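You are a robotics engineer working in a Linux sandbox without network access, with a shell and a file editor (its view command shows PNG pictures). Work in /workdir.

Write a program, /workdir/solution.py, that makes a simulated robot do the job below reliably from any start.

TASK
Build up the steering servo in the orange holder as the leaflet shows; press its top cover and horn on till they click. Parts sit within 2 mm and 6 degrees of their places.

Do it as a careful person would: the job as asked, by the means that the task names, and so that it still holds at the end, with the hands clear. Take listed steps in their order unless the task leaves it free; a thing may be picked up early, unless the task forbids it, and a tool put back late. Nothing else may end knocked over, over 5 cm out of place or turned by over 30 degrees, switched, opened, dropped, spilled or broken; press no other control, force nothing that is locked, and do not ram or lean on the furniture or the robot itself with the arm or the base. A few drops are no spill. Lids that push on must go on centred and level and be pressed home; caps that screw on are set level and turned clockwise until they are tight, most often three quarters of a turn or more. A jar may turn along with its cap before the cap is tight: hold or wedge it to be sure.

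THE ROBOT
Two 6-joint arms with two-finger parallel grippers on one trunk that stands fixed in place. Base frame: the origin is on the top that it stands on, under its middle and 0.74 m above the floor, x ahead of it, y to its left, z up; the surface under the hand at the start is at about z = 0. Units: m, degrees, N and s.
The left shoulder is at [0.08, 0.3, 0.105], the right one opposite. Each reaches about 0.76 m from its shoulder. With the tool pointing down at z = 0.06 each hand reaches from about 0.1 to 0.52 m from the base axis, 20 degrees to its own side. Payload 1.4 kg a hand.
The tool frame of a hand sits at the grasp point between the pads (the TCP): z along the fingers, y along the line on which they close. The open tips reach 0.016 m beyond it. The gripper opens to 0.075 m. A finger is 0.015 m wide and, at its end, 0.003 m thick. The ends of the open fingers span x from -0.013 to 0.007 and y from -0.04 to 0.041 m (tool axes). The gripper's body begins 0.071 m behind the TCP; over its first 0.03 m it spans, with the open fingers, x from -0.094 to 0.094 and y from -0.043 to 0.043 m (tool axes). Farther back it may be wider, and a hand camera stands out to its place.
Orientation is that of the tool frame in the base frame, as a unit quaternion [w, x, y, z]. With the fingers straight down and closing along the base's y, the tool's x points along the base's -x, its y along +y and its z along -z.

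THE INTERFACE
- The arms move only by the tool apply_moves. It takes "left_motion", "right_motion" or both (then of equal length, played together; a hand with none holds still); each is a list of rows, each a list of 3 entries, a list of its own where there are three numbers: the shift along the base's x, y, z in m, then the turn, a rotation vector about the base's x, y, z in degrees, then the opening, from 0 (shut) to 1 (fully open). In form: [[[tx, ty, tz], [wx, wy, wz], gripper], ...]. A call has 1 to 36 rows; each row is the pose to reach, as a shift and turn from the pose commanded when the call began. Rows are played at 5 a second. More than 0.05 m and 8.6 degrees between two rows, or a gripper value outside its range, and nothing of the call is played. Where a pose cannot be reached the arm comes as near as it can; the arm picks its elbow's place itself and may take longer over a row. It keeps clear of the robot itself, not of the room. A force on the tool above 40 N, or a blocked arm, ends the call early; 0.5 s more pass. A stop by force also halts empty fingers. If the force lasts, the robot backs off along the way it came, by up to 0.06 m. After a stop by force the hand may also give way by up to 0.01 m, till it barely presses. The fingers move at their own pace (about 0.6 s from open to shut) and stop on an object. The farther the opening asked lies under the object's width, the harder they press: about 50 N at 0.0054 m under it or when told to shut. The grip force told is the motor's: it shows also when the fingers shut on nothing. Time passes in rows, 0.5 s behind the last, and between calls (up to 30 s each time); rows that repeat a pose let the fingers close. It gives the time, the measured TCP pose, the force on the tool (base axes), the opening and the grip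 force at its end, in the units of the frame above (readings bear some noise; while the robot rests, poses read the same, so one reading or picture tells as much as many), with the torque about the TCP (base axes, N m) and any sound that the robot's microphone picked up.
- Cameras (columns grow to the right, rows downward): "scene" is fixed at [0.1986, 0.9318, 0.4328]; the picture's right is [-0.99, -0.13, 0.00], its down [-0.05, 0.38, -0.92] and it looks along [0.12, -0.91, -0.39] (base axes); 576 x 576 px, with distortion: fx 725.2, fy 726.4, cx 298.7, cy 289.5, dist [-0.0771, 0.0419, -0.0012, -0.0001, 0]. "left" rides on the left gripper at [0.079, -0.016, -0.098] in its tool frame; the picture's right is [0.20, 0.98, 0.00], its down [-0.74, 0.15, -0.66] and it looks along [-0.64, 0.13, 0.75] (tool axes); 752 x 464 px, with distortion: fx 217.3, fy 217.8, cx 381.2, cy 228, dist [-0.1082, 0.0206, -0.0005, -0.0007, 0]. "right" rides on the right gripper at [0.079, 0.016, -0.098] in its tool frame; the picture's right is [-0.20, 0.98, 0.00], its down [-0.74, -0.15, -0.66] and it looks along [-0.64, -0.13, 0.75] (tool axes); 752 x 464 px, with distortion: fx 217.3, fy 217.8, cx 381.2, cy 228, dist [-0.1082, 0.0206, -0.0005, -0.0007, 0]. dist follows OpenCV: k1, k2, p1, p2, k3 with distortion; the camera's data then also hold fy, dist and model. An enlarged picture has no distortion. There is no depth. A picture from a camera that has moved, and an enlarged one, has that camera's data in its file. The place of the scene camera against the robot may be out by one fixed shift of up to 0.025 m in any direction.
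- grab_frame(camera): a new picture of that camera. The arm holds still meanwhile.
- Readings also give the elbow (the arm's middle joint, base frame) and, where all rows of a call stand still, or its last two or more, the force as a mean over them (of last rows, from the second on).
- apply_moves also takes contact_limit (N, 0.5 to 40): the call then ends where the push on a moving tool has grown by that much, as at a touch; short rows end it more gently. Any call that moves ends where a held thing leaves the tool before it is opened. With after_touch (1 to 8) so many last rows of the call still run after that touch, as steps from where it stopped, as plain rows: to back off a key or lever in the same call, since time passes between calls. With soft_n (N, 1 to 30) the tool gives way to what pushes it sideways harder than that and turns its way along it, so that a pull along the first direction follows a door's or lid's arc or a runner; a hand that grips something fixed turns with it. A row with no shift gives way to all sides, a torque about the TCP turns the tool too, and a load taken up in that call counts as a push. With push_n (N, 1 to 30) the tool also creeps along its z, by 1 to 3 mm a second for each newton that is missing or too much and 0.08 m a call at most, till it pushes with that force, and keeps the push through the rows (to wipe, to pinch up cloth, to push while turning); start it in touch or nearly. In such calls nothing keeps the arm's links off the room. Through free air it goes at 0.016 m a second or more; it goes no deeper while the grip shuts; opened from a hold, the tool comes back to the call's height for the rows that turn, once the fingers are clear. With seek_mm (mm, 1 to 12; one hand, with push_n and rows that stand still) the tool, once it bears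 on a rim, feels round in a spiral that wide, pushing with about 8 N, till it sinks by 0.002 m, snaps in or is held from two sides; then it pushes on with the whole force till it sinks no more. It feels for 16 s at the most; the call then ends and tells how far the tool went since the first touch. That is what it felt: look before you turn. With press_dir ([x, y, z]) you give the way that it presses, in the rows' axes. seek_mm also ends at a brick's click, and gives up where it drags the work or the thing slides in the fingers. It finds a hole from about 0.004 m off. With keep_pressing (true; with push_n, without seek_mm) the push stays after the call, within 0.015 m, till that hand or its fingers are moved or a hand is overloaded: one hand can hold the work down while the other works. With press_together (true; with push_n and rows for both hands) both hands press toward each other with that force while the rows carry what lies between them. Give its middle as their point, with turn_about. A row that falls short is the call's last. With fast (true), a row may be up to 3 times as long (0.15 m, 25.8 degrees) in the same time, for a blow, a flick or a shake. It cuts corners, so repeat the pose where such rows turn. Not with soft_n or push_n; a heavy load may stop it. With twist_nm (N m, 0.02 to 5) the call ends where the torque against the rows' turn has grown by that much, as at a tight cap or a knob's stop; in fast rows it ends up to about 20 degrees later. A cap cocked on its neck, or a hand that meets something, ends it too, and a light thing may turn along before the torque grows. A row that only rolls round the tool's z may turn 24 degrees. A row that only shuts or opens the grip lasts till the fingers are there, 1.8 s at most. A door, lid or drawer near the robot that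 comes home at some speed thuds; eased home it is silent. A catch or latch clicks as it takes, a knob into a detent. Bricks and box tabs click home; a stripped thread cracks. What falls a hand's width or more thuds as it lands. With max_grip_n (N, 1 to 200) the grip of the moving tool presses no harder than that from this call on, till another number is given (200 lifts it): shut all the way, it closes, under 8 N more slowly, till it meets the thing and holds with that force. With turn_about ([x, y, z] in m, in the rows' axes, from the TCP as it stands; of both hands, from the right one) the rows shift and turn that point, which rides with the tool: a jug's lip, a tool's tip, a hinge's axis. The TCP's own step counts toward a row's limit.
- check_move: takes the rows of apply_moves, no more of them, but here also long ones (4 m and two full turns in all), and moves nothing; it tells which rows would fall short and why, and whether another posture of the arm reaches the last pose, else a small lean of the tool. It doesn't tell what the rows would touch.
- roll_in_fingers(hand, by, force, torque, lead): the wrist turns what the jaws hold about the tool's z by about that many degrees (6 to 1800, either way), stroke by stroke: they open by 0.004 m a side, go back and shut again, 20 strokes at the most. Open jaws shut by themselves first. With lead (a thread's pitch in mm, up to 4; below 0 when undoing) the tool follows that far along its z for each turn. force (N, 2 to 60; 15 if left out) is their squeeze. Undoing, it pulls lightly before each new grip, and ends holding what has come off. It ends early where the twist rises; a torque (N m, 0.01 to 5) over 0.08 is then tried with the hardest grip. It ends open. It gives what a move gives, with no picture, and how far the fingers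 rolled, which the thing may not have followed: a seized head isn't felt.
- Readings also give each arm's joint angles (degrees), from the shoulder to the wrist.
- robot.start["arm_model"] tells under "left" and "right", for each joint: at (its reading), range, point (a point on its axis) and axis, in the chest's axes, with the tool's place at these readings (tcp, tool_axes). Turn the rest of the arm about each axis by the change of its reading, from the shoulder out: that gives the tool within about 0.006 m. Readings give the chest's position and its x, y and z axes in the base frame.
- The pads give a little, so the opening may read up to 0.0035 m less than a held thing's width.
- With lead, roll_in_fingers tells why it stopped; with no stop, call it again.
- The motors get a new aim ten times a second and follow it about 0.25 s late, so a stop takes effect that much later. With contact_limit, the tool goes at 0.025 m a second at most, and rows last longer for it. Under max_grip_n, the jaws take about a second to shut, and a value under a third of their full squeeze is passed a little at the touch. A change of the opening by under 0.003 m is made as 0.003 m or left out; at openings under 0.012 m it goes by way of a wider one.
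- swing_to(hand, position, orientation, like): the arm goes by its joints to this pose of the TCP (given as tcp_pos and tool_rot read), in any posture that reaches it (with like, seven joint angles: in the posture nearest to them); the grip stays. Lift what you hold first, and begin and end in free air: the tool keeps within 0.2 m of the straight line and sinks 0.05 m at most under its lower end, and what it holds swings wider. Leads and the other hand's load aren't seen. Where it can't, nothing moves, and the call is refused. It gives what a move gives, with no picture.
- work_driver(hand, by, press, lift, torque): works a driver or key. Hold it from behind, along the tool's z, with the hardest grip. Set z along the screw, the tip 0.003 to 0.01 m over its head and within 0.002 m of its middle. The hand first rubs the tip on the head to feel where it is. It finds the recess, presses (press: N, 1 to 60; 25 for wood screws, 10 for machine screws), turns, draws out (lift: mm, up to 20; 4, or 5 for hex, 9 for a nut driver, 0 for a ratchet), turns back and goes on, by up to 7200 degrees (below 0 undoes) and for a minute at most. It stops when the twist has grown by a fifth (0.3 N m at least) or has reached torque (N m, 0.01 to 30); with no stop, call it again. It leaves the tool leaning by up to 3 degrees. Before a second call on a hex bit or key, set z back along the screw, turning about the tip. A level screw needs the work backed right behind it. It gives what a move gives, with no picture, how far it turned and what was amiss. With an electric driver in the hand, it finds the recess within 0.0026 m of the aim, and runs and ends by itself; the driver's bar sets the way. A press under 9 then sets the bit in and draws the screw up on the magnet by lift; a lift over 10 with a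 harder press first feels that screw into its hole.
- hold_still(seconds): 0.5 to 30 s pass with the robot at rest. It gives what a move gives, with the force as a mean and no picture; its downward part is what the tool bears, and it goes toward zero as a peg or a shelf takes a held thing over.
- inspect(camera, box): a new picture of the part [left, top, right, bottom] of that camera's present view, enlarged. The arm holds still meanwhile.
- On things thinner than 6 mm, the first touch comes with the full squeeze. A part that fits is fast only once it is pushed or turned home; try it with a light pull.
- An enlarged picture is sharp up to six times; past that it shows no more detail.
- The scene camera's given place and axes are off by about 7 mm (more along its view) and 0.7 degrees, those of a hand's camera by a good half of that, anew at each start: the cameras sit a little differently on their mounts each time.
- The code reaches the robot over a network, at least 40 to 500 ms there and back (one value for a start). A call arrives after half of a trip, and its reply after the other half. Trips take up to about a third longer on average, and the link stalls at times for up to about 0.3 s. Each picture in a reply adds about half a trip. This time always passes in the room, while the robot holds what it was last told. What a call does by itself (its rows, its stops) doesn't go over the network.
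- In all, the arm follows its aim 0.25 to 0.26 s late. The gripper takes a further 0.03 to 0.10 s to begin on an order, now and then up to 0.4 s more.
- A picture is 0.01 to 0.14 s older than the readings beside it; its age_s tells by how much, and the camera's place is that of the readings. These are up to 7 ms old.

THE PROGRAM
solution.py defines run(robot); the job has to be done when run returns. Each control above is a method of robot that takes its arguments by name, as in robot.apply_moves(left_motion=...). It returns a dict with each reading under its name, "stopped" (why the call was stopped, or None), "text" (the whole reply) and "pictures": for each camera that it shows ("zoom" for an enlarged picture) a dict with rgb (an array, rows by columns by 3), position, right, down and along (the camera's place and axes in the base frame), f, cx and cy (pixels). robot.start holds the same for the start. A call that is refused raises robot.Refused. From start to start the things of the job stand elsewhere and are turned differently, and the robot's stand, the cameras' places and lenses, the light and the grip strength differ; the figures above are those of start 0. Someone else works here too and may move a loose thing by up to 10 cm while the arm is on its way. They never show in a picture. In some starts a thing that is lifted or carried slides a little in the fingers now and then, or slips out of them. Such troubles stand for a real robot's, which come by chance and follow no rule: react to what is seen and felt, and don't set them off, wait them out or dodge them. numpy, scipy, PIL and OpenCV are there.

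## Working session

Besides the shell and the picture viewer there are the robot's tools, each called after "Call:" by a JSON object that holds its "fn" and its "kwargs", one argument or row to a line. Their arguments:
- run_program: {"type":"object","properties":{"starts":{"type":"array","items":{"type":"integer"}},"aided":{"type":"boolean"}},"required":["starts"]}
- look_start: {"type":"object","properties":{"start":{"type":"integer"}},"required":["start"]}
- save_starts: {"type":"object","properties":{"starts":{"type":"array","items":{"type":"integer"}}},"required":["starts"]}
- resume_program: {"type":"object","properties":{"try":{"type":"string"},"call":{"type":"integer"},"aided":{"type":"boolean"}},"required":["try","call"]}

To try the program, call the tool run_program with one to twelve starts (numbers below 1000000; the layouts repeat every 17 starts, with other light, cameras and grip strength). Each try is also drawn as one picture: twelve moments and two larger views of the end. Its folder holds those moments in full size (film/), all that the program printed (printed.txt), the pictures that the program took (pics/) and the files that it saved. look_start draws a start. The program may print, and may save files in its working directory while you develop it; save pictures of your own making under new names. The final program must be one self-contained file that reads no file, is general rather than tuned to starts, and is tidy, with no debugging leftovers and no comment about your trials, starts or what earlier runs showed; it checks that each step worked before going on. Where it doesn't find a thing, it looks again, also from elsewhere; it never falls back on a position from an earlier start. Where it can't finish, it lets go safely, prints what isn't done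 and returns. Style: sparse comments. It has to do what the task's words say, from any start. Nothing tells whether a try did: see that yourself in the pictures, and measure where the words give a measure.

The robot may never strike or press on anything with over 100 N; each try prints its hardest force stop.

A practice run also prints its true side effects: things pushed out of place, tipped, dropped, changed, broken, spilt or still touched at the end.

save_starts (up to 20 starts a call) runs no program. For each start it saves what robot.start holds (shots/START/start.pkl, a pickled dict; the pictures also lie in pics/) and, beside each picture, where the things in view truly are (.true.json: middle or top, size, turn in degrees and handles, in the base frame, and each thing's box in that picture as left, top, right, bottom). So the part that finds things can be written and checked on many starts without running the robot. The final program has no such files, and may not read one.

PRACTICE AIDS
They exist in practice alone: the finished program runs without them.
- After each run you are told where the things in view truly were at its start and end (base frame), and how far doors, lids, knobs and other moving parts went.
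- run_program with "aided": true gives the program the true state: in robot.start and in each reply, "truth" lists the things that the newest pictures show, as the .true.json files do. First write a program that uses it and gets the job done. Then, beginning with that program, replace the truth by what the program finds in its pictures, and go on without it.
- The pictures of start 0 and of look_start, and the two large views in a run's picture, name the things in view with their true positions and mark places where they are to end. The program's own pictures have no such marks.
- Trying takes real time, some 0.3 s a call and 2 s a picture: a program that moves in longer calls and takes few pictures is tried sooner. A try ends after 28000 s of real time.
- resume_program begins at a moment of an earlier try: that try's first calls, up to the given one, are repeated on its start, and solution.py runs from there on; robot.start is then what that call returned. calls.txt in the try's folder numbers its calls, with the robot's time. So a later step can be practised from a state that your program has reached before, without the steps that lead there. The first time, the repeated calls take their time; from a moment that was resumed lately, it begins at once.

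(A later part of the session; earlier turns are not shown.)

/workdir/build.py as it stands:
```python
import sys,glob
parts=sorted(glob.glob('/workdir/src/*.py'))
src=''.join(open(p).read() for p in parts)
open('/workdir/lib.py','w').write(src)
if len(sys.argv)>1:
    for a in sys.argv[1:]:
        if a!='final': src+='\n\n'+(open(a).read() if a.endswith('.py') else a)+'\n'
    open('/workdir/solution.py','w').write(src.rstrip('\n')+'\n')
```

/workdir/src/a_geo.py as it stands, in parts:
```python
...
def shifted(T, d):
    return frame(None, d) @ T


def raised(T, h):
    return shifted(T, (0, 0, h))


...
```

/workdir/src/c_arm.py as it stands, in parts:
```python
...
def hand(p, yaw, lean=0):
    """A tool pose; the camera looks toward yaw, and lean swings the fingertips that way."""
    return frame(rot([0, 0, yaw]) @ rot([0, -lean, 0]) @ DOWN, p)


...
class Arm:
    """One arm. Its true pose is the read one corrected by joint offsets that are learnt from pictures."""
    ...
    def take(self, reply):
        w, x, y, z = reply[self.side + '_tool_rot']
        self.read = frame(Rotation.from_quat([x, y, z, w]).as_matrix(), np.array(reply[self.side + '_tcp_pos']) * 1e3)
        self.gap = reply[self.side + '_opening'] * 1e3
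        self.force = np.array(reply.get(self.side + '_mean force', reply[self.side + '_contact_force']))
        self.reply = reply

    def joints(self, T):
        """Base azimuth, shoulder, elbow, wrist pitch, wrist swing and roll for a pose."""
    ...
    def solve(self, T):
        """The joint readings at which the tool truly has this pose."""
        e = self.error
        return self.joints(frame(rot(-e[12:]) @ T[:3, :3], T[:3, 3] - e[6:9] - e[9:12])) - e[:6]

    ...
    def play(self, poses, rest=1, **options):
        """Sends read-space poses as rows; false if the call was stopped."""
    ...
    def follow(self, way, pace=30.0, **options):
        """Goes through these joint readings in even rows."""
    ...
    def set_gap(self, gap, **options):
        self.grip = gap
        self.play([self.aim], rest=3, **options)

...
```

View /workdir/pics/leaf2.png

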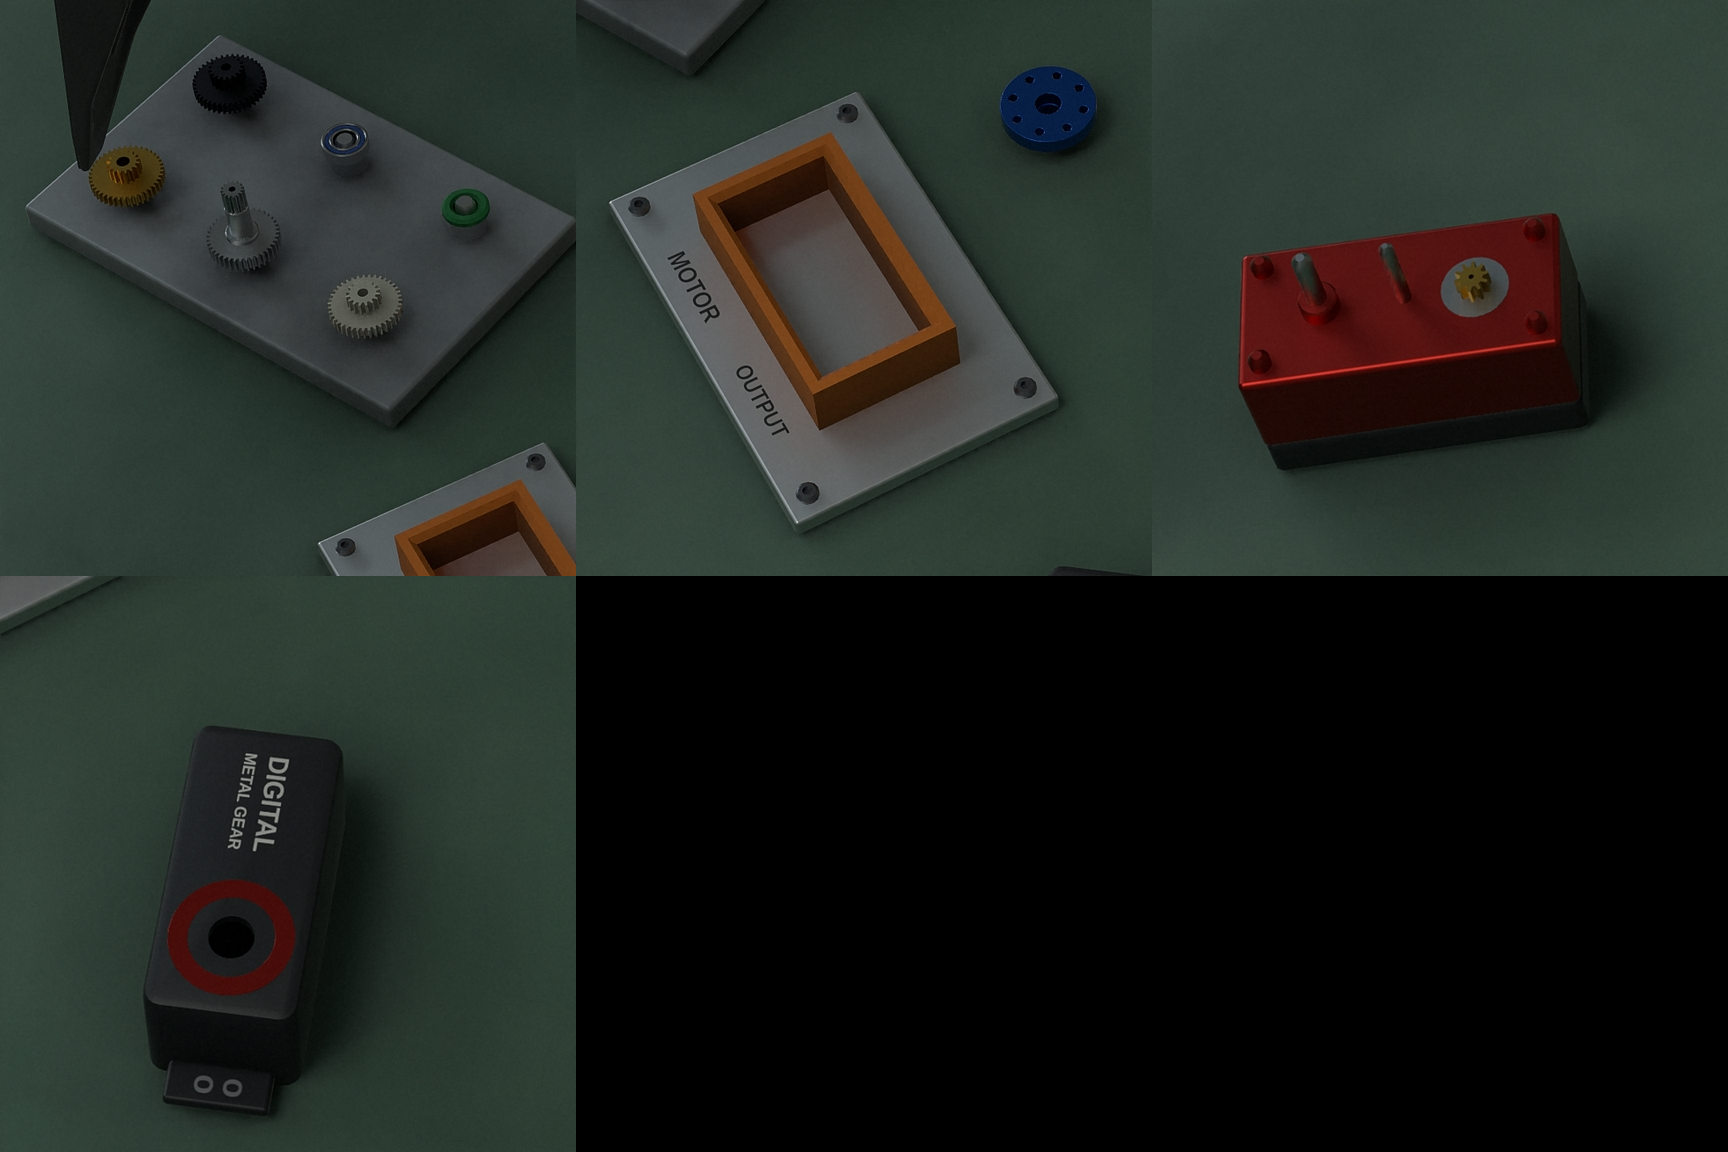

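View /workdir/pics/leaf1.png

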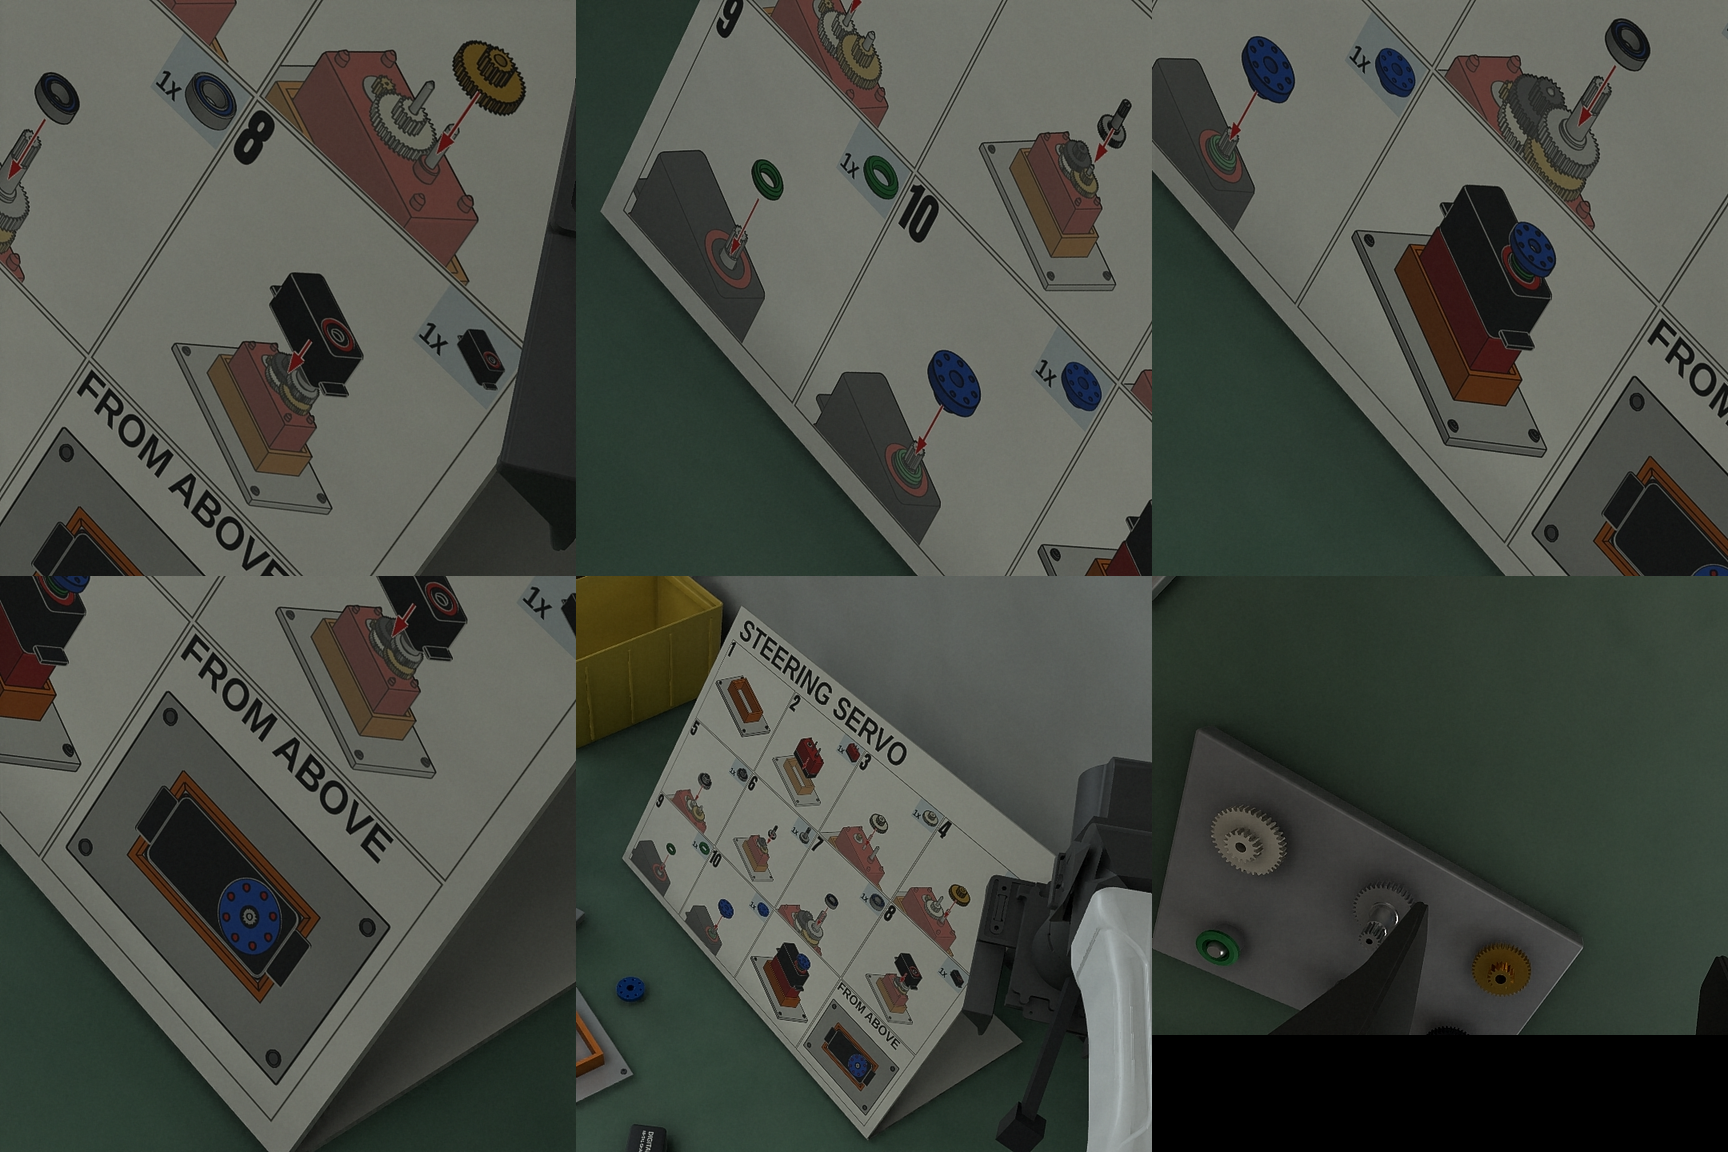

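```bash
cd /workdir && cat > x/steps.py <<'EOF'
np.set_printoptions(precision=2,suppress=True,linewidth=170)
def run(robot):
    arm=Arm(robot,'left')
    T=hand((330,300,100),0,0)
    arm.follow([arm.solve(raised(T,30))]);arm.play([T])
    def go(name,ds,rest=1,via=None):
        print(name)
        for d in ds:
            G=shifted(T,d)
            arm.play(([raised(G,via)]*2 if via else [])+[G],rest=rest)
            print('  ',np.array(d,float),'err',arm.read[:3,3]-G[:3,3],'q',arm.joints(arm.read)-arm.joints(G),'rep',np.array(arm.reply['left_joint angles']))
    go('same',[(0,0,0)]*6)
    go('x',[(0.5*i,0,0) for i in [1,2,3,4,5,6,7,8,7,6,5,4,3,2,1,0]])
    go('y',[(0,0.5*i,0) for i in [1,2,3,4,5,6,7,8,7,6,5,4,3,2,1,0]])
    go('same long',[(0,0,0)]*4,rest=8)
    go('via',[(0,0,0)]*4+[(1,1,0)]*3+[(0,0,0)]*3,via=8)
    print('gap')
    for g in (30,0,30,0):
        arm.set_gap(g);print('  ',arm.read[:3,3]-arm.aim[:3,3])
    print(arm.reply['text'])
EOF
python3 build.py x/steps.py
```

```text
(no output)
```

Call:
{"fn": "run_program", "kwargs": {
  "starts": [0]
}}

```text
start 0: the program ran to its end; ended at 74 s after 58 calls; force stops 0; side effects: none; picture: runs/012_start0/film.png
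truly, at the start (base frame, m): servo case middle [0.268, -0.006, 0.03], turned 123.0 degrees; servo gear middle [0.356, 0.273, 0.024], turned -123.0 degrees; servo gear middle [0.413, 0.36, 0.025], turned -123.0 degrees; servo gear middle [0.457, 0.331, 0.025], turned -123.0 degrees; output gear middle [0.385, 0.317, 0.034], turned -123.0 degrees; ball bearing middle [0.428, 0.288, 0.023], turned -123.0 degrees; dust seal middle [0.399, 0.245, 0.022], turned -123.0 degrees; servo top cover middle [0.221, -0.107, 0.015], turned 56.0 degrees; servo horn middle [0.324, 0.209, 0.006], turned -69.0 degrees; peg block middle [0.406, 0.302, 0.013], turned -123.0 degrees; notebook middle [0.191, -0.438, 0.007], turned -143.0 degrees; leaflet middle [0.562, 0.001, 0.133], turned -126.0 degrees
truly, at the end (base frame, m): servo case middle [0.268, -0.006, 0.03], turned 123.0 degrees; servo gear middle [0.356, 0.273, 0.024], turned -123.0 degrees; servo gear middle [0.413, 0.36, 0.025], turned -123.0 degrees; servo gear middle [0.457, 0.331, 0.025], turned -123.0 degrees; output gear middle [0.385, 0.317, 0.034], turned -123.0 degrees; ball bearing middle [0.428, 0.288, 0.023], turned -123.0 degrees; dust seal middle [0.399, 0.245, 0.022], turned -123.0 degrees; servo top cover middle [0.221, -0.107, 0.015], turned 56.0 degrees; servo horn middle [0.324, 0.209, 0.006], turned -69.0 degrees; peg block middle [0.406, 0.302, 0.013], turned -123.0 degrees; notebook middle [0.191, -0.438, 0.007], turned -143.0 degrees; leaflet middle [0.562, 0.001, 0.133], turned -126.0 degrees
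 90.   -0.1]
   [0. 0. 0.] err [ 0.1  0.4 -0.5] q [ 0.07  0.14 -0.03  0.    0.   -0.07] rep [ -0.1   9.5   0.  100.1  70.5  90.   -0.1]
   [0. 0. 0.] err [ 0.1  0.4 -0.5] q [ 0.07  0.14 -0.03  0.    0.   -0.07] rep [ -0.1   9.5   0.  100.1  70.5  90.   -0.1]
   [0. 0. 0.] err [ 0.1  0.4 -0.5] q [ 0.07  0.14 -0.03  0.    0.   -0.07] rep [ -0.1   9.5   0.  100.1  70.5  90.   -0.1]
via
   [0. 0. 0.] err [0.  0.6 0.4] q [ 0.11 -0.01 -0.08  0.09  0.   -0.11] rep [ -0.1   9.4   0.  100.   70.6  90.   -0.1]
   [0. 0. 0.] err [-0.3 -0.4  1. ] q [-0.07  0.02 -0.23  0.33 -0.    0.07] rep [ 0.   9.4  0.  99.9 70.9 90.   0.1]
   [0. 0. 0.] err [-0.2 -0.4  0.5] q [-0.07 -0.05 -0.05  0.1   0.    0.07] rep [  0.    9.3   0.  100.1  70.7  90.    0.1]
   [0. 0. 0.] err [ 0.6 -0.2  1.5] q [-0.04 -0.11 -0.25  0.13  0.    0.04] rep [ 0.   9.3  0.  99.8 70.7 90.   0.1]
   [1. 1. 0.] err [-0.6 -0.6  1. ] q [-0.09 -0.26  0.05  0.09 -0.    0.21] rep [-0.1  9.3  0.  99.9 70.7 90.   0. ]
   [1. 1. 0.] err [-0.5 -0.1  0.9] q [-0.   -0.34  0.15 -0.04 -0.    0.12] rep [-0.2  9.3  0.  99.9 70.6 90.  -0.1]
   [1. 1. 0.] err [-0.3 -0.6  1.4] q [-0.11 -0.2  -0.1   0.19 -0.    0.11] rep [-0.1  9.4  0.  99.8 70.7 90.  -0.1]
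   [0. 0. 0.] err [ 0.  -0.4  1.5] q [-0.07 -0.14 -0.2   0.22  0.    0.07] rep [  0.1   9.2   0.  100.   70.7  90.    0.1]
   [0. 0. 0.] err [ 0.1 -0.4  1.3] q [-0.06 -0.11 -0.19  0.18  0.    0.17] rep [  0.    9.3   0.  100.   70.6  90.    0.1]
   [0. 0. 0.] err [0.3 0.2 0.9] q [ 0.07 -0.06 -0.15  0.1   0.    0.16] rep [ -0.1   9.3   0.  100.   70.6  90.    0.1]
gap
   [-0.9 -0.2 -0.5]
   [-1.  -0.2 -0.6]
   [-1.  -0.1 -0.6]
   [-1.  -0.1 -0.6]
time: 73.8
left_tcp_pos: [0.329, 0.2999, 0.0994]
left_tool_rot: [-0.001, -0.001, 1.0, 0.0]
left_contact_force: [0.1, 0.3, -0.3]
left_mean force: [0.04, 0.08, -0.06]
left_ft_torque: [0.01, 0.0, -0.04]
left_opening: 0.0
left_finger_force: 37.8
left_joint angles: [0.0, 9.2, 0.0, 100.4, 70.5, 90.0, 0.1]
left_elbow: [0.1219, 0.3001, 0.366]
right_tcp_pos: [0.3062, -0.2977, 0.1259]
right_tool_rot: [-0.011, 0.001, 1.0, 0.001]
right_contact_force: [-1.2, 0.8, -0.1]
right_mean force: [0.06, 0.12, -0.31]
right_ft_torque: [0.0, -0.01, -0.05]
right_opening: 0.0751
right_finger_force: 0.1
right_joint angles: [0.4, 5.1, 0.0, 99.4, 76.9, 89.9, 0.5]
right_elbow: [0.1028, -0.3, 0.3682]
left joints allow a turn about the tool's z of: [120.0, -120.0]
chest position: [-0.0, -0.0, 0.105]
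chest axes: [[1.0, 0.0, 0.0], [0.0, 1.0, 0.0], [0.0, 0.0, 1.0]]
```

```bash
cd /workdir && head -48 runs/012_start0/printed.txt
```

```text
same
   [0. 0. 0.] err [ 0.  -0.6 -1.7] q [-0.11  0.04  0.34 -0.38  0.    0.11] rep [  0.1   9.5   0.  100.4  70.2  90.    0.1]
   [0. 0. 0.] err [-0.1 -0.6 -1.7] q [-0.11  0.02  0.37 -0.39  0.    0.11] rep [  0.1   9.5   0.  100.4  70.2  90.    0.1]
   [0. 0. 0.] err [-0.1 -0.6 -1.7] q [-0.11  0.02  0.37 -0.39  0.    0.11] rep [  0.1   9.5   0.  100.4  70.2  90.    0.1]
   [0. 0. 0.] err [-0.1 -0.6 -1.7] q [-0.11  0.02  0.37 -0.39  0.    0.11] rep [  0.1   9.5   0.  100.4  70.2  90.    0.1]
   [0. 0. 0.] err [-0.1 -0.6 -1.7] q [-0.11  0.02  0.37 -0.39  0.    0.11] rep [  0.1   9.4   0.  100.4  70.2  90.    0.1]
   [0. 0. 0.] err [-0.1 -0.6 -1.7] q [-0.11  0.02  0.37 -0.39  0.    0.11] rep [  0.1   9.4   0.  100.4  70.2  90.    0.1]
x
   [0.5 0.  0. ] err [-0.7 -0.9 -1.8] q [-0.16 -0.    0.44 -0.32 -0.    0.16] rep [  0.1   9.5   0.  100.4  70.2  90.    0.1]
   [1. 0. 0.] err [-0.9 -0.4 -1. ] q [-0.07 -0.17  0.43 -0.26  0.    0.07] rep [  0.1   9.5   0.  100.2  70.3  90.    0.1]
   [1.5 0.  0. ] err [-1.3 -0.4 -1. ] q [-0.07 -0.26  0.53 -0.27  0.    0.07] rep [  0.1   9.5   0.  100.2  70.3  90.    0.1]
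   [2. 0. 0.] err [-1.  -0.5  0.2] q [-0.08 -0.33  0.32 -0.11  0.    0.19] rep [  0.    9.5   0.  100.   70.5  90.    0.1]
   [2.5 0.  0. ] err [-1.2 -0.6  0.4] q [-0.11 -0.48  0.43 -0.18  0.    0.11] rep [ 0.1  9.5  0.  99.9 70.5 90.   0.1]
   [3. 0. 0.] err [-1.6 -0.5 -0.2] q [-0.09 -0.45  0.55 -0.22  0.    0.09] rep [ 0.   9.6  0.  99.9 70.4 90.   0.1]
   [3.5 0.  0. ] err [-2.  -0.3  0.2] q [-0.04 -0.54  0.58 -0.15  0.    0.15] rep [ 0.   9.6  0.  99.8 70.5 90.   0.1]
   [4. 0. 0.] err [-0.6 -0.6  0. ] q [-0.11 -0.24  0.26 -0.14  0.    0.11] rep [ 0.1 10.   0.  99.3 70.6 90.   0.1]
   [3.5 0.  0. ] err [-0.1 -0.4  0. ] q [-0.07 -0.13  0.13 -0.12  0.    0.07] rep [ 0.1 10.   0.  99.3 70.6 90.   0.1]
   [3. 0. 0.] err [ 0.4 -0.4  0. ] q [-0.07 -0.02  0.   -0.1   0.    0.07] rep [ 0.1 10.   0.  99.3 70.6 90.   0.1]
   [2.5 0.  0. ] err [ 0.7 -0.4  0. ] q [-0.07  0.05 -0.07 -0.09  0.    0.07] rep [ 0.  10.   0.  99.4 70.6 90.   0.1]
   [2. 0. 0.] err [ 1.1 -0.4 -0.1] q [-0.07  0.13 -0.16 -0.09  0.    0.07] rep [ 0.  10.   0.  99.4 70.6 90.   0.1]
   [1.5 0.  0. ] err [ 1.4 -0.4 -0.2] q [-0.07  0.31 -0.32  0.01  0.    0.07] rep [ 0.  10.   0.  99.4 70.6 90.   0.1]
   [1. 0. 0.] err [ 0.4 -0.7 -0.7] q [-0.13  0.31 -0.17  0.08 -0.    0.13] rep [ 0.1  9.8  0.  99.8 70.6 90.   0.1]
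   [0.5 0.  0. ] err [ 0.9 -0.7 -0.7] q [-0.13  0.42 -0.3   0.1  -0.    0.13] rep [ 0.1  9.8  0.  99.8 70.6 90.   0.1]
   [0. 0. 0.] err [ 1.  -0.5 -0.2] q [-0.09  0.33 -0.32  0.11 -0.    0.09] rep [ 0.1  9.6  0.  99.8 70.6 90.   0.1]
y
   [0.  0.5 0. ] err [ 1.  -1.  -0.2] q [-0.18  0.33 -0.32  0.11 -0.    0.18] rep [ 0.1  9.6  0.  99.8 70.6 90.   0.1]
   [0. 1. 0.] err [ 1.1 -1.4 -0.2] q [-0.24  0.35 -0.34  0.11 -0.    0.35] rep [ 0.   9.6  0.  99.9 70.6 90.   0.1]
   [0.  1.5 0. ] err [ 1.1 -0.8  0. ] q [-0.13  0.34 -0.38  0.15  0.    0.25] rep [-0.1  9.6  0.  99.9 70.6 90.  -0.1]
   [0. 2. 0.] err [ 1.  -1.3  0. ] q [-0.22  0.32 -0.36  0.15  0.    0.34] rep [-0.1  9.6  0.  99.9 70.6 90.  -0.1]
   [0.  2.5 0. ] err [ 1.  -0.9 -0.2] q [-0.15  0.33 -0.32  0.11  0.    0.26] rep [-0.3  9.6  0.  99.9 70.6 90.  -0.2]
   [0. 3. 0.] err [ 1.  -1.4 -0.2] q [-0.24  0.32 -0.32  0.11  0.    0.36] rep [-0.3  9.6  0.  99.9 70.6 90.  -0.2]
   [0.  3.5 0. ] err [-0.1 -1.  -0.4] q [-0.17  0.2  -0.1   0.13  0.    0.28] rep [ -0.5   9.5   0.  100.1  70.6  90.   -0.4]
   [0. 4. 0.] err [-0.1 -1.6 -0.4] q [-0.28  0.2  -0.1   0.13  0.    0.39] rep [ -0.5   9.5   0.  100.1  70.6  90.   -0.4]
   [0.  3.5 0. ] err [-0.3 -1.1 -0.3] q [-0.19  0.15 -0.07  0.15  0.    0.3 ] rep [ -0.5   9.5   0.  100.1  70.6  90.   -0.4]
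   [0. 3. 0.] err [-0.3 -0.6 -0.3] q [-0.09  0.15 -0.07  0.15  0.    0.21] rep [ -0.5   9.5   0.  100.1  70.6  90.   -0.4]
   [0.  2.5 0. ] err [-0.1 -0.8 -0.5] q [-0.15  0.2  -0.08  0.11  0.    0.15] rep [ -0.4   9.5   0.  100.1  70.6  90.   -0.3]
   [0. 2. 0.] err [-0.1  0.  -0.4] q [ 0.02  0.2  -0.1   0.13  0.    0.1 ] rep [ -0.4   9.5   0.  100.1  70.6  90.   -0.3]
   [0.  1.5 0. ] err [ 0.1  0.2 -0.5] q [ 0.04  0.24 -0.13  0.12  0.   -0.04] rep [ -0.4   9.5   0.  100.1  70.6  90.   -0.3]
   [0. 1. 0.] err [ 0.2  0.2 -0.7] q [ 0.04  0.16 -0.01 -0.04  0.   -0.04] rep [ -0.2   9.5   0.  100.1  70.5  90.   -0.2]
   [0.  0.5 0. ] err [ 0.2  0.7 -0.7] q [ 0.13  0.16 -0.01 -0.04  0.   -0.13] rep [ -0.2   9.5   0.  100.1  70.5  90.   -0.2]
   [0. 0. 0.] err [ 0.1  0.4 -0.5] q [ 0.07  0.14 -0.03  0.    0.   -0.07] rep [ -0.1   9.5   0.  100.1  70.5  90.   -0.1]
same long
   [0. 0. 0.] err [ 0.1  0.4 -0.5] q [ 0.07  0.14 -0.03  0.    0.   -0.07] rep [ -0.1   9.5   0.  100.1  70.5  90.   -0.1]
   [0. 0. 0.] err [ 0.1  0.4 -0.5] q [ 0.07  0.14 -0.03  0.    0.   -0.07] rep [ -0.1   9.5   0.  100.1  70.5  90.   -0.1]
   [0. 0. 0.] err [ 0.1  0.4 -0.5] q [ 0.07  0.14 -0.03  0.    0.   -0.07] rep [ -0.1   9.5   0.  100.1  70.5  90.   -0.1]
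   [0. 0. 0.] err [ 0.1  0.4 -0.5] q [ 0.07  0.14 -0.03  0.    0.   -0.07] rep [ -0.1   9.5   0.  100.1  70.5  90.   -0.1]
via
   [0. 0. 0.] err [0.  0.6 0.4] q [ 0.11 -0.01 -0.08  0.09  0.   -0.11] rep [ -0.1   9.4   0.  100.   70.6  90.   -0.1]
```

```bash
cd /workdir && cat > x/steps.py <<'EOF'
np.set_printoptions(precision=1,suppress=True,linewidth=170)
def run(robot):
    arm=Arm(robot,'left')
    T=hand((330,300,100),0,0)
    arm.follow([arm.solve(raised(T,30))]);arm.play([T])
    def go(name,ds,rest=1,via=None):
        print(name)
        for d in ds:
            G=shifted(T,d)
            arm.play(([raised(G,via)]*2 if via else [])+[G],rest=rest)
            t0=arm.reply['time']
            out=[arm.read[:3,3]-G[:3,3]]
            for s in (0.5,0.5,1,2):
                arm.take(robot.hold_still(seconds=s));out.append(arm.read[:3,3]-G[:3,3])
            arm.play([G],rest=1);out.append(arm.read[:3,3]-G[:3,3])
            print('  ',np.array(d,float),*out)
    go('via rest1',[(0,0,0)]*3+[(1,1,0)]*2,via=8)
    go('via rest5',[(0,0,0)]*3+[(1,1,0)]*2,via=8,rest=5)
    go('via rest0',[(0,0,0)]*3+[(1,1,0)]*2,via=8,rest=0)
    go('small',[(1,0,0),(2,0,0),(2,1,0),(1,1,0),(1,0,0),(0,0,0),(0,-1,0),(0,-1,-2),(0,-1,-4)])
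    go('small rest5',[(1,0,0),(2,0,0),(2,1,0),(1,1,0),(1,0,0),(0,0,0),(0,-1,0),(0,-1,-2),(0,-1,-4)],rest=5)
    r=robot.inspect(camera='left',box=[100,100,300,300]);print(list(r.keys()),r['text'])
EOF
python3 build.py x/steps.py
```

```text
(no output)
```

Call:
{"fn": "run_program", "kwargs": {
  "starts": [0]
}}

```text
start 0: the program ran to its end; ended at 307 s after 201 calls; force stops 0; side effects: none; picture: runs/013_start0/film.png
truly, at the start (base frame, m): servo case middle [0.268, -0.006, 0.03], turned 123.0 degrees; servo gear middle [0.356, 0.273, 0.024], turned -123.0 degrees; servo gear middle [0.413, 0.36, 0.025], turned -123.0 degrees; servo gear middle [0.457, 0.331, 0.025], turned -123.0 degrees; output gear middle [0.385, 0.317, 0.034], turned -123.0 degrees; ball bearing middle [0.428, 0.288, 0.023], turned -123.0 degrees; dust seal middle [0.399, 0.245, 0.022], turned -123.0 degrees; servo top cover middle [0.221, -0.107, 0.015], turned 56.0 degrees; servo horn middle [0.324, 0.209, 0.006], turned -69.0 degrees; peg block middle [0.406, 0.302, 0.013], turned -123.0 degrees; notebook middle [0.191, -0.438, 0.007], turned -143.0 degrees; leaflet middle [0.562, 0.001, 0.133], turned -126.0 degrees
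truly, at the end (base frame, m): servo case middle [0.268, -0.006, 0.03], turned 123.0 degrees; servo gear middle [0.356, 0.273, 0.024], turned -123.0 degrees; servo gear middle [0.413, 0.36, 0.025], turned -123.0 degrees; servo gear middle [0.457, 0.331, 0.025], turned -123.0 degrees; output gear middle [0.385, 0.317, 0.034], turned -123.0 degrees; ball bearing middle [0.428, 0.288, 0.023], turned -123.0 degrees; dust seal middle [0.399, 0.245, 0.022], turned -123.0 degrees; servo top cover middle [0.221, -0.107, 0.015], turned 56.0 degrees; servo horn middle [0.324, 0.209, 0.006], turned -69.0 degrees; peg block middle [0.406, 0.302, 0.013], turned -123.0 degrees; notebook middle [0.191, -0.438, 0.007], turned -143.0 degrees; leaflet middle [0.562, 0.001, 0.133], turned -126.0 degrees
.  0.9] [0.1 0.  0.9] [0.1 0.  0.8] [0.1 0.  0.8]
   [1. 1. 0.] [ 1.2 -0.6  1.2] [ 1.  -0.5  1.2] [ 1.  -0.5  1.2] [ 1.  -0.5  1.2] [ 1.  -0.5  1.1] [ 1.  -0.5  1.1]
   [1. 1. 0.] [ 0.4 -0.9  0.6] [ 0.1 -0.6  0.5] [ 0.1 -0.6  0.4] [ 0.1 -0.6  0.4] [ 0.  -0.6  0.4] [ 0.  -0.6  0.4]
small
   [1. 0. 0.] [-0.1 -0.3  0.4] [-0.1 -0.3  0.4] [-0.1 -0.3  0.4] [-0.1 -0.3  0.4] [-0.1 -0.3  0.4] [-0.1 -0.3  0.4]
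   [2. 0. 0.] [-0.7 -0.2  0.1] [-0.7 -0.2  0.1] [-0.7 -0.2  0.1] [-0.6 -0.2  0.1] [-0.6 -0.2  0.1] [-0.6 -0.2  0.1]
   [2. 1. 0.] [-0.5 -0.6  0.4] [-0.5 -0.6  0.4] [-0.4 -0.6  0.4] [-0.4 -0.6  0.4] [-0.4 -0.6  0.4] [-0.3 -0.6  0.4]
   [1. 1. 0.] [ 0.2 -0.3  0.6] [ 0.2 -0.3  0.6] [ 0.2 -0.3  0.6] [ 0.2 -0.3  0.6] [ 0.2 -0.3  0.6] [ 0.2 -0.3  0.6]
   [1. 0. 0.] [ 0.8 -0.1  0.4] [0.8 0.  0.4] [0.8 0.  0.4] [0.7 0.  0.4] [0.7 0.  0.3] [0.7 0.  0.3]
   [0. 0. 0.] [ 1.4 -0.1  0.5] [ 1.4 -0.1  0.4] [ 1.4 -0.1  0.4] [ 1.4 -0.1  0.4] [ 1.3 -0.1  0.4] [ 1.3 -0.1  0.4]
   [ 0. -1.  0.] [1.3 0.8 0.3] [1.3 0.8 0.3] [1.3 0.8 0.3] [1.2 0.7 0.2] [1.1 0.7 0.2] [1.1 0.7 0.2]
   [ 0. -1. -2.] [-0.2  0.6 -0.5] [-0.2  0.5 -0.5] [-0.3  0.5 -0.5] [-0.3  0.5 -0.5] [-0.3  0.5 -0.5] [-0.3  0.5 -0.5]
   [ 0. -1. -4.] [ 0.1  0.5 -0.1] [ 0.1  0.5 -0.1] [ 0.   0.5 -0.1] [ 0.   0.5 -0.1] [ 0.   0.5 -0.1] [ 0.   0.5 -0.1]
small rest5
   [1. 0. 0.] [-0.6 -0.4 -1.3] [-0.6 -0.4 -1.2] [-0.6 -0.4 -1.2] [-0.6 -0.4 -1.2] [-0.5 -0.4 -1.1] [-0.5 -0.4 -1.1]
   [2. 0. 0.] [-0.6 -0.2 -0.1] [-0.6 -0.2 -0.1] [-0.6 -0.2 -0.1] [-0.6 -0.2 -0.1] [-0.5 -0.2 -0.1] [-0.5 -0.2  0. ]
   [2. 1. 0.] [ 0.  -0.7  0. ] [ 0.  -0.7  0.1] [ 0.  -0.7  0.1] [ 0.1 -0.7  0.1] [ 0.1 -0.6  0.1] [ 0.1 -0.6  0.1]
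   [1. 1. 0.] [ 0.7 -1.  -0.4] [ 0.7 -1.  -0.4] [ 0.7 -1.  -0.4] [ 0.7 -1.  -0.4] [ 0.6 -1.  -0.4] [ 0.6 -1.  -0.4]
   [1. 0. 0.] [ 0.6  0.  -0.5] [ 0.6  0.  -0.5] [ 0.4 -0.4 -0.6] [ 0.4 -0.4 -0.6] [ 0.4 -0.4 -0.6] [ 0.4 -0.4 -0.5]
   [0. 0. 0.] [ 1.2 -0.4 -0.6] [ 1.2 -0.5 -0.6] [ 1.2 -0.5 -0.6] [ 1.2 -0.5 -0.6] [ 1.1 -0.5 -0.6] [ 1.1 -0.5 -0.7]
   [ 0. -1.  0.] [ 0.9  0.5 -0.8] [ 0.9  0.5 -0.8] [ 0.8  0.7 -0.6] [ 0.8  0.7 -0.6] [ 0.8  0.7 -0.7] [ 0.7  0.7 -0.7]
   [ 0. -1. -2.] [-0.4  0.5 -0.2] [-0.4  0.5 -0.2] [-0.4  0.5 -0.2] [-0.3  0.9 -0.3] [-0.4  0.5 -0.4] [-0.4  0.5 -0.4]
   [ 0. -1. -4.] [-0.1  0.5 -0.5] [-0.1  0.5 -0.5] [-0.2  0.5 -0.5] [-0.2  0.4 -0.5] [-0.2  0.4 -0.5] [-0.2  0.4 -0.5]
['stopped', 'text', '1.98 times; it has an f, cx and cy of its own', 'pictures'] 1.98 times; it has an f, cx and cy of its own
```

```bash
cd /workdir && cat runs/013_start0/printed.txt
```

```text
via rest1
   [0. 0. 0.] [-0.5 -0.8 -0.9] [-0.5 -0.8 -0.9] [-0.5 -0.8 -0.9] [-0.6 -0.8 -0.9] [-0.6 -0.8 -0.9] [-0.6 -0.8 -0.9]
   [0. 0. 0.] [-0.6 -1.2 -0.2] [-0.6 -1.  -0.2] [-0.6 -1.  -0.2] [-0.6 -0.9 -0.2] [-0.7 -0.9 -0.2] [-0.7 -0.9 -0.2]
   [0. 0. 0.] [ 0.3 -0.6  0.8] [ 0.3 -0.7  0.8] [ 0.3 -0.6  0.8] [ 0.2 -0.6  0.8] [ 0.2 -0.6  0.8] [ 0.2 -0.6  0.8]
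   [1. 1. 0.] [ 0.2 -1.3  1.4] [ 0.2 -1.3  1.4] [ 0.2 -1.3  1.4] [ 0.1 -1.3  1.3] [ 0.1 -1.3  1.3] [-0.1 -1.   1.3]
   [1. 1. 0.] [-0.3 -0.4  1.1] [-0.4 -0.5  1.2] [-0.4 -0.5  1.1] [-0.4 -0.5  1.1] [-0.4 -0.5  1.1] [-0.4 -0.4  1.1]
via rest5
   [0. 0. 0.] [-0.1 -0.1  0. ] [-0.1 -0.1  0. ] [-0.1 -0.1 -0.1] [-0.1 -0.1 -0.1] [-0.2  0.  -0.1] [-0.2  0.  -0.1]
   [0. 0. 0.] [-0.4 -0.4 -0.3] [-0.4 -0.4 -0.3] [-0.5 -0.4 -0.3] [-0.5 -0.4 -0.3] [-0.5 -0.4 -0.4] [-0.5 -0.4 -0.4]
   [0. 0. 0.] [-0.7  0.  -0.5] [-0.8  0.  -0.6] [-0.8  0.  -0.6] [-0.8  0.  -0.6] [-0.8  0.  -0.6] [-0.9  0.  -0.6]
   [1. 1. 0.] [-1.  -0.4  0. ] [-1.  -0.3 -0.1] [-1.1 -0.3 -0.1] [-1.1 -0.3 -0.1] [-1.1 -0.3 -0.1] [-1.1 -0.3 -0.2]
   [1. 1. 0.] [-0.6 -0.8  0.8] [-0.6 -0.8  0.8] [-0.6 -0.8  0.8] [-0.6 -0.8  0.8] [-0.6 -0.8  0.7] [-0.7 -0.8  0.7]
via rest0
   [0. 0. 0.] [0.  0.4 0.8] [ 0.  -0.2  0.7] [ 0.  -0.2  0.7] [ 0.  -0.2  0.7] [-0.1 -0.2  0.7] [-0.1 -0.2  0.6]
   [0. 0. 0.] [-0.2  0.1  1.1] [-0.1 -0.1  1. ] [-0.1 -0.1  1. ] [-0.1 -0.1  1. ] [-0.1 -0.1  1. ] [-0.1 -0.1  1. ]
   [0. 0. 0.] [ 0.2 -0.1  0.8] [0.1 0.  0.9] [0.1 0.  0.9] [0.1 0.  0.9] [0.1 0.  0.8] [0.1 0.  0.8]
   [1. 1. 0.] [ 1.2 -0.6  1.2] [ 1.  -0.5  1.2] [ 1.  -0.5  1.2] [ 1.  -0.5  1.2] [ 1.  -0.5  1.1] [ 1.  -0.5  1.1]
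   [1. 1. 0.] [ 0.4 -0.9  0.6] [ 0.1 -0.6  0.5] [ 0.1 -0.6  0.4] [ 0.1 -0.6  0.4] [ 0.  -0.6  0.4] [ 0.  -0.6  0.4]
small
   [1. 0. 0.] [-0.1 -0.3  0.4] [-0.1 -0.3  0.4] [-0.1 -0.3  0.4] [-0.1 -0.3  0.4] [-0.1 -0.3  0.4] [-0.1 -0.3  0.4]
   [2. 0. 0.] [-0.7 -0.2  0.1] [-0.7 -0.2  0.1] [-0.7 -0.2  0.1] [-0.6 -0.2  0.1] [-0.6 -0.2  0.1] [-0.6 -0.2  0.1]
   [2. 1. 0.] [-0.5 -0.6  0.4] [-0.5 -0.6  0.4] [-0.4 -0.6  0.4] [-0.4 -0.6  0.4] [-0.4 -0.6  0.4] [-0.3 -0.6  0.4]
   [1. 1. 0.] [ 0.2 -0.3  0.6] [ 0.2 -0.3  0.6] [ 0.2 -0.3  0.6] [ 0.2 -0.3  0.6] [ 0.2 -0.3  0.6] [ 0.2 -0.3  0.6]
   [1. 0. 0.] [ 0.8 -0.1  0.4] [0.8 0.  0.4] [0.8 0.  0.4] [0.7 0.  0.4] [0.7 0.  0.3] [0.7 0.  0.3]
   [0. 0. 0.] [ 1.4 -0.1  0.5] [ 1.4 -0.1  0.4] [ 1.4 -0.1  0.4] [ 1.4 -0.1  0.4] [ 1.3 -0.1  0.4] [ 1.3 -0.1  0.4]
   [ 0. -1.  0.] [1.3 0.8 0.3] [1.3 0.8 0.3] [1.3 0.8 0.3] [1.2 0.7 0.2] [1.1 0.7 0.2] [1.1 0.7 0.2]
   [ 0. -1. -2.] [-0.2  0.6 -0.5] [-0.2  0.5 -0.5] [-0.3  0.5 -0.5] [-0.3  0.5 -0.5] [-0.3  0.5 -0.5] [-0.3  0.5 -0.5]
   [ 0. -1. -4.] [ 0.1  0.5 -0.1] [ 0.1  0.5 -0.1] [ 0.   0.5 -0.1] [ 0.   0.5 -0.1] [ 0.   0.5 -0.1] [ 0.   0.5 -0.1]
small rest5
   [1. 0. 0.] [-0.6 -0.4 -1.3] [-0.6 -0.4 -1.2] [-0.6 -0.4 -1.2] [-0.6 -0.4 -1.2] [-0.5 -0.4 -1.1] [-0.5 -0.4 -1.1]
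   [2. 0. 0.] [-0.6 -0.2 -0.1] [-0.6 -0.2 -0.1] [-0.6 -0.2 -0.1] [-0.6 -0.2 -0.1] [-0.5 -0.2 -0.1] [-0.5 -0.2  0. ]
   [2. 1. 0.] [ 0.  -0.7  0. ] [ 0.  -0.7  0.1] [ 0.  -0.7  0.1] [ 0.1 -0.7  0.1] [ 0.1 -0.6  0.1] [ 0.1 -0.6  0.1]
   [1. 1. 0.] [ 0.7 -1.  -0.4] [ 0.7 -1.  -0.4] [ 0.7 -1.  -0.4] [ 0.7 -1.  -0.4] [ 0.6 -1.  -0.4] [ 0.6 -1.  -0.4]
   [1. 0. 0.] [ 0.6  0.  -0.5] [ 0.6  0.  -0.5] [ 0.4 -0.4 -0.6] [ 0.4 -0.4 -0.6] [ 0.4 -0.4 -0.6] [ 0.4 -0.4 -0.5]
   [0. 0. 0.] [ 1.2 -0.4 -0.6] [ 1.2 -0.5 -0.6] [ 1.2 -0.5 -0.6] [ 1.2 -0.5 -0.6] [ 1.1 -0.5 -0.6] [ 1.1 -0.5 -0.7]
   [ 0. -1.  0.] [ 0.9  0.5 -0.8] [ 0.9  0.5 -0.8] [ 0.8  0.7 -0.6] [ 0.8  0.7 -0.6] [ 0.8  0.7 -0.7] [ 0.7  0.7 -0.7]
   [ 0. -1. -2.] [-0.4  0.5 -0.2] [-0.4  0.5 -0.2] [-0.4  0.5 -0.2] [-0.3  0.9 -0.3] [-0.4  0.5 -0.4] [-0.4  0.5 -0.4]
   [ 0. -1. -4.] [-0.1  0.5 -0.5] [-0.1  0.5 -0.5] [-0.2  0.5 -0.5] [-0.2  0.4 -0.5] [-0.2  0.4 -0.5] [-0.2  0.4 -0.5]
['stopped', 'text', '1.98 times; it has an f, cx and cy of its own', 'pictures'] 1.98 times; it has an f, cx and cy of its own
```

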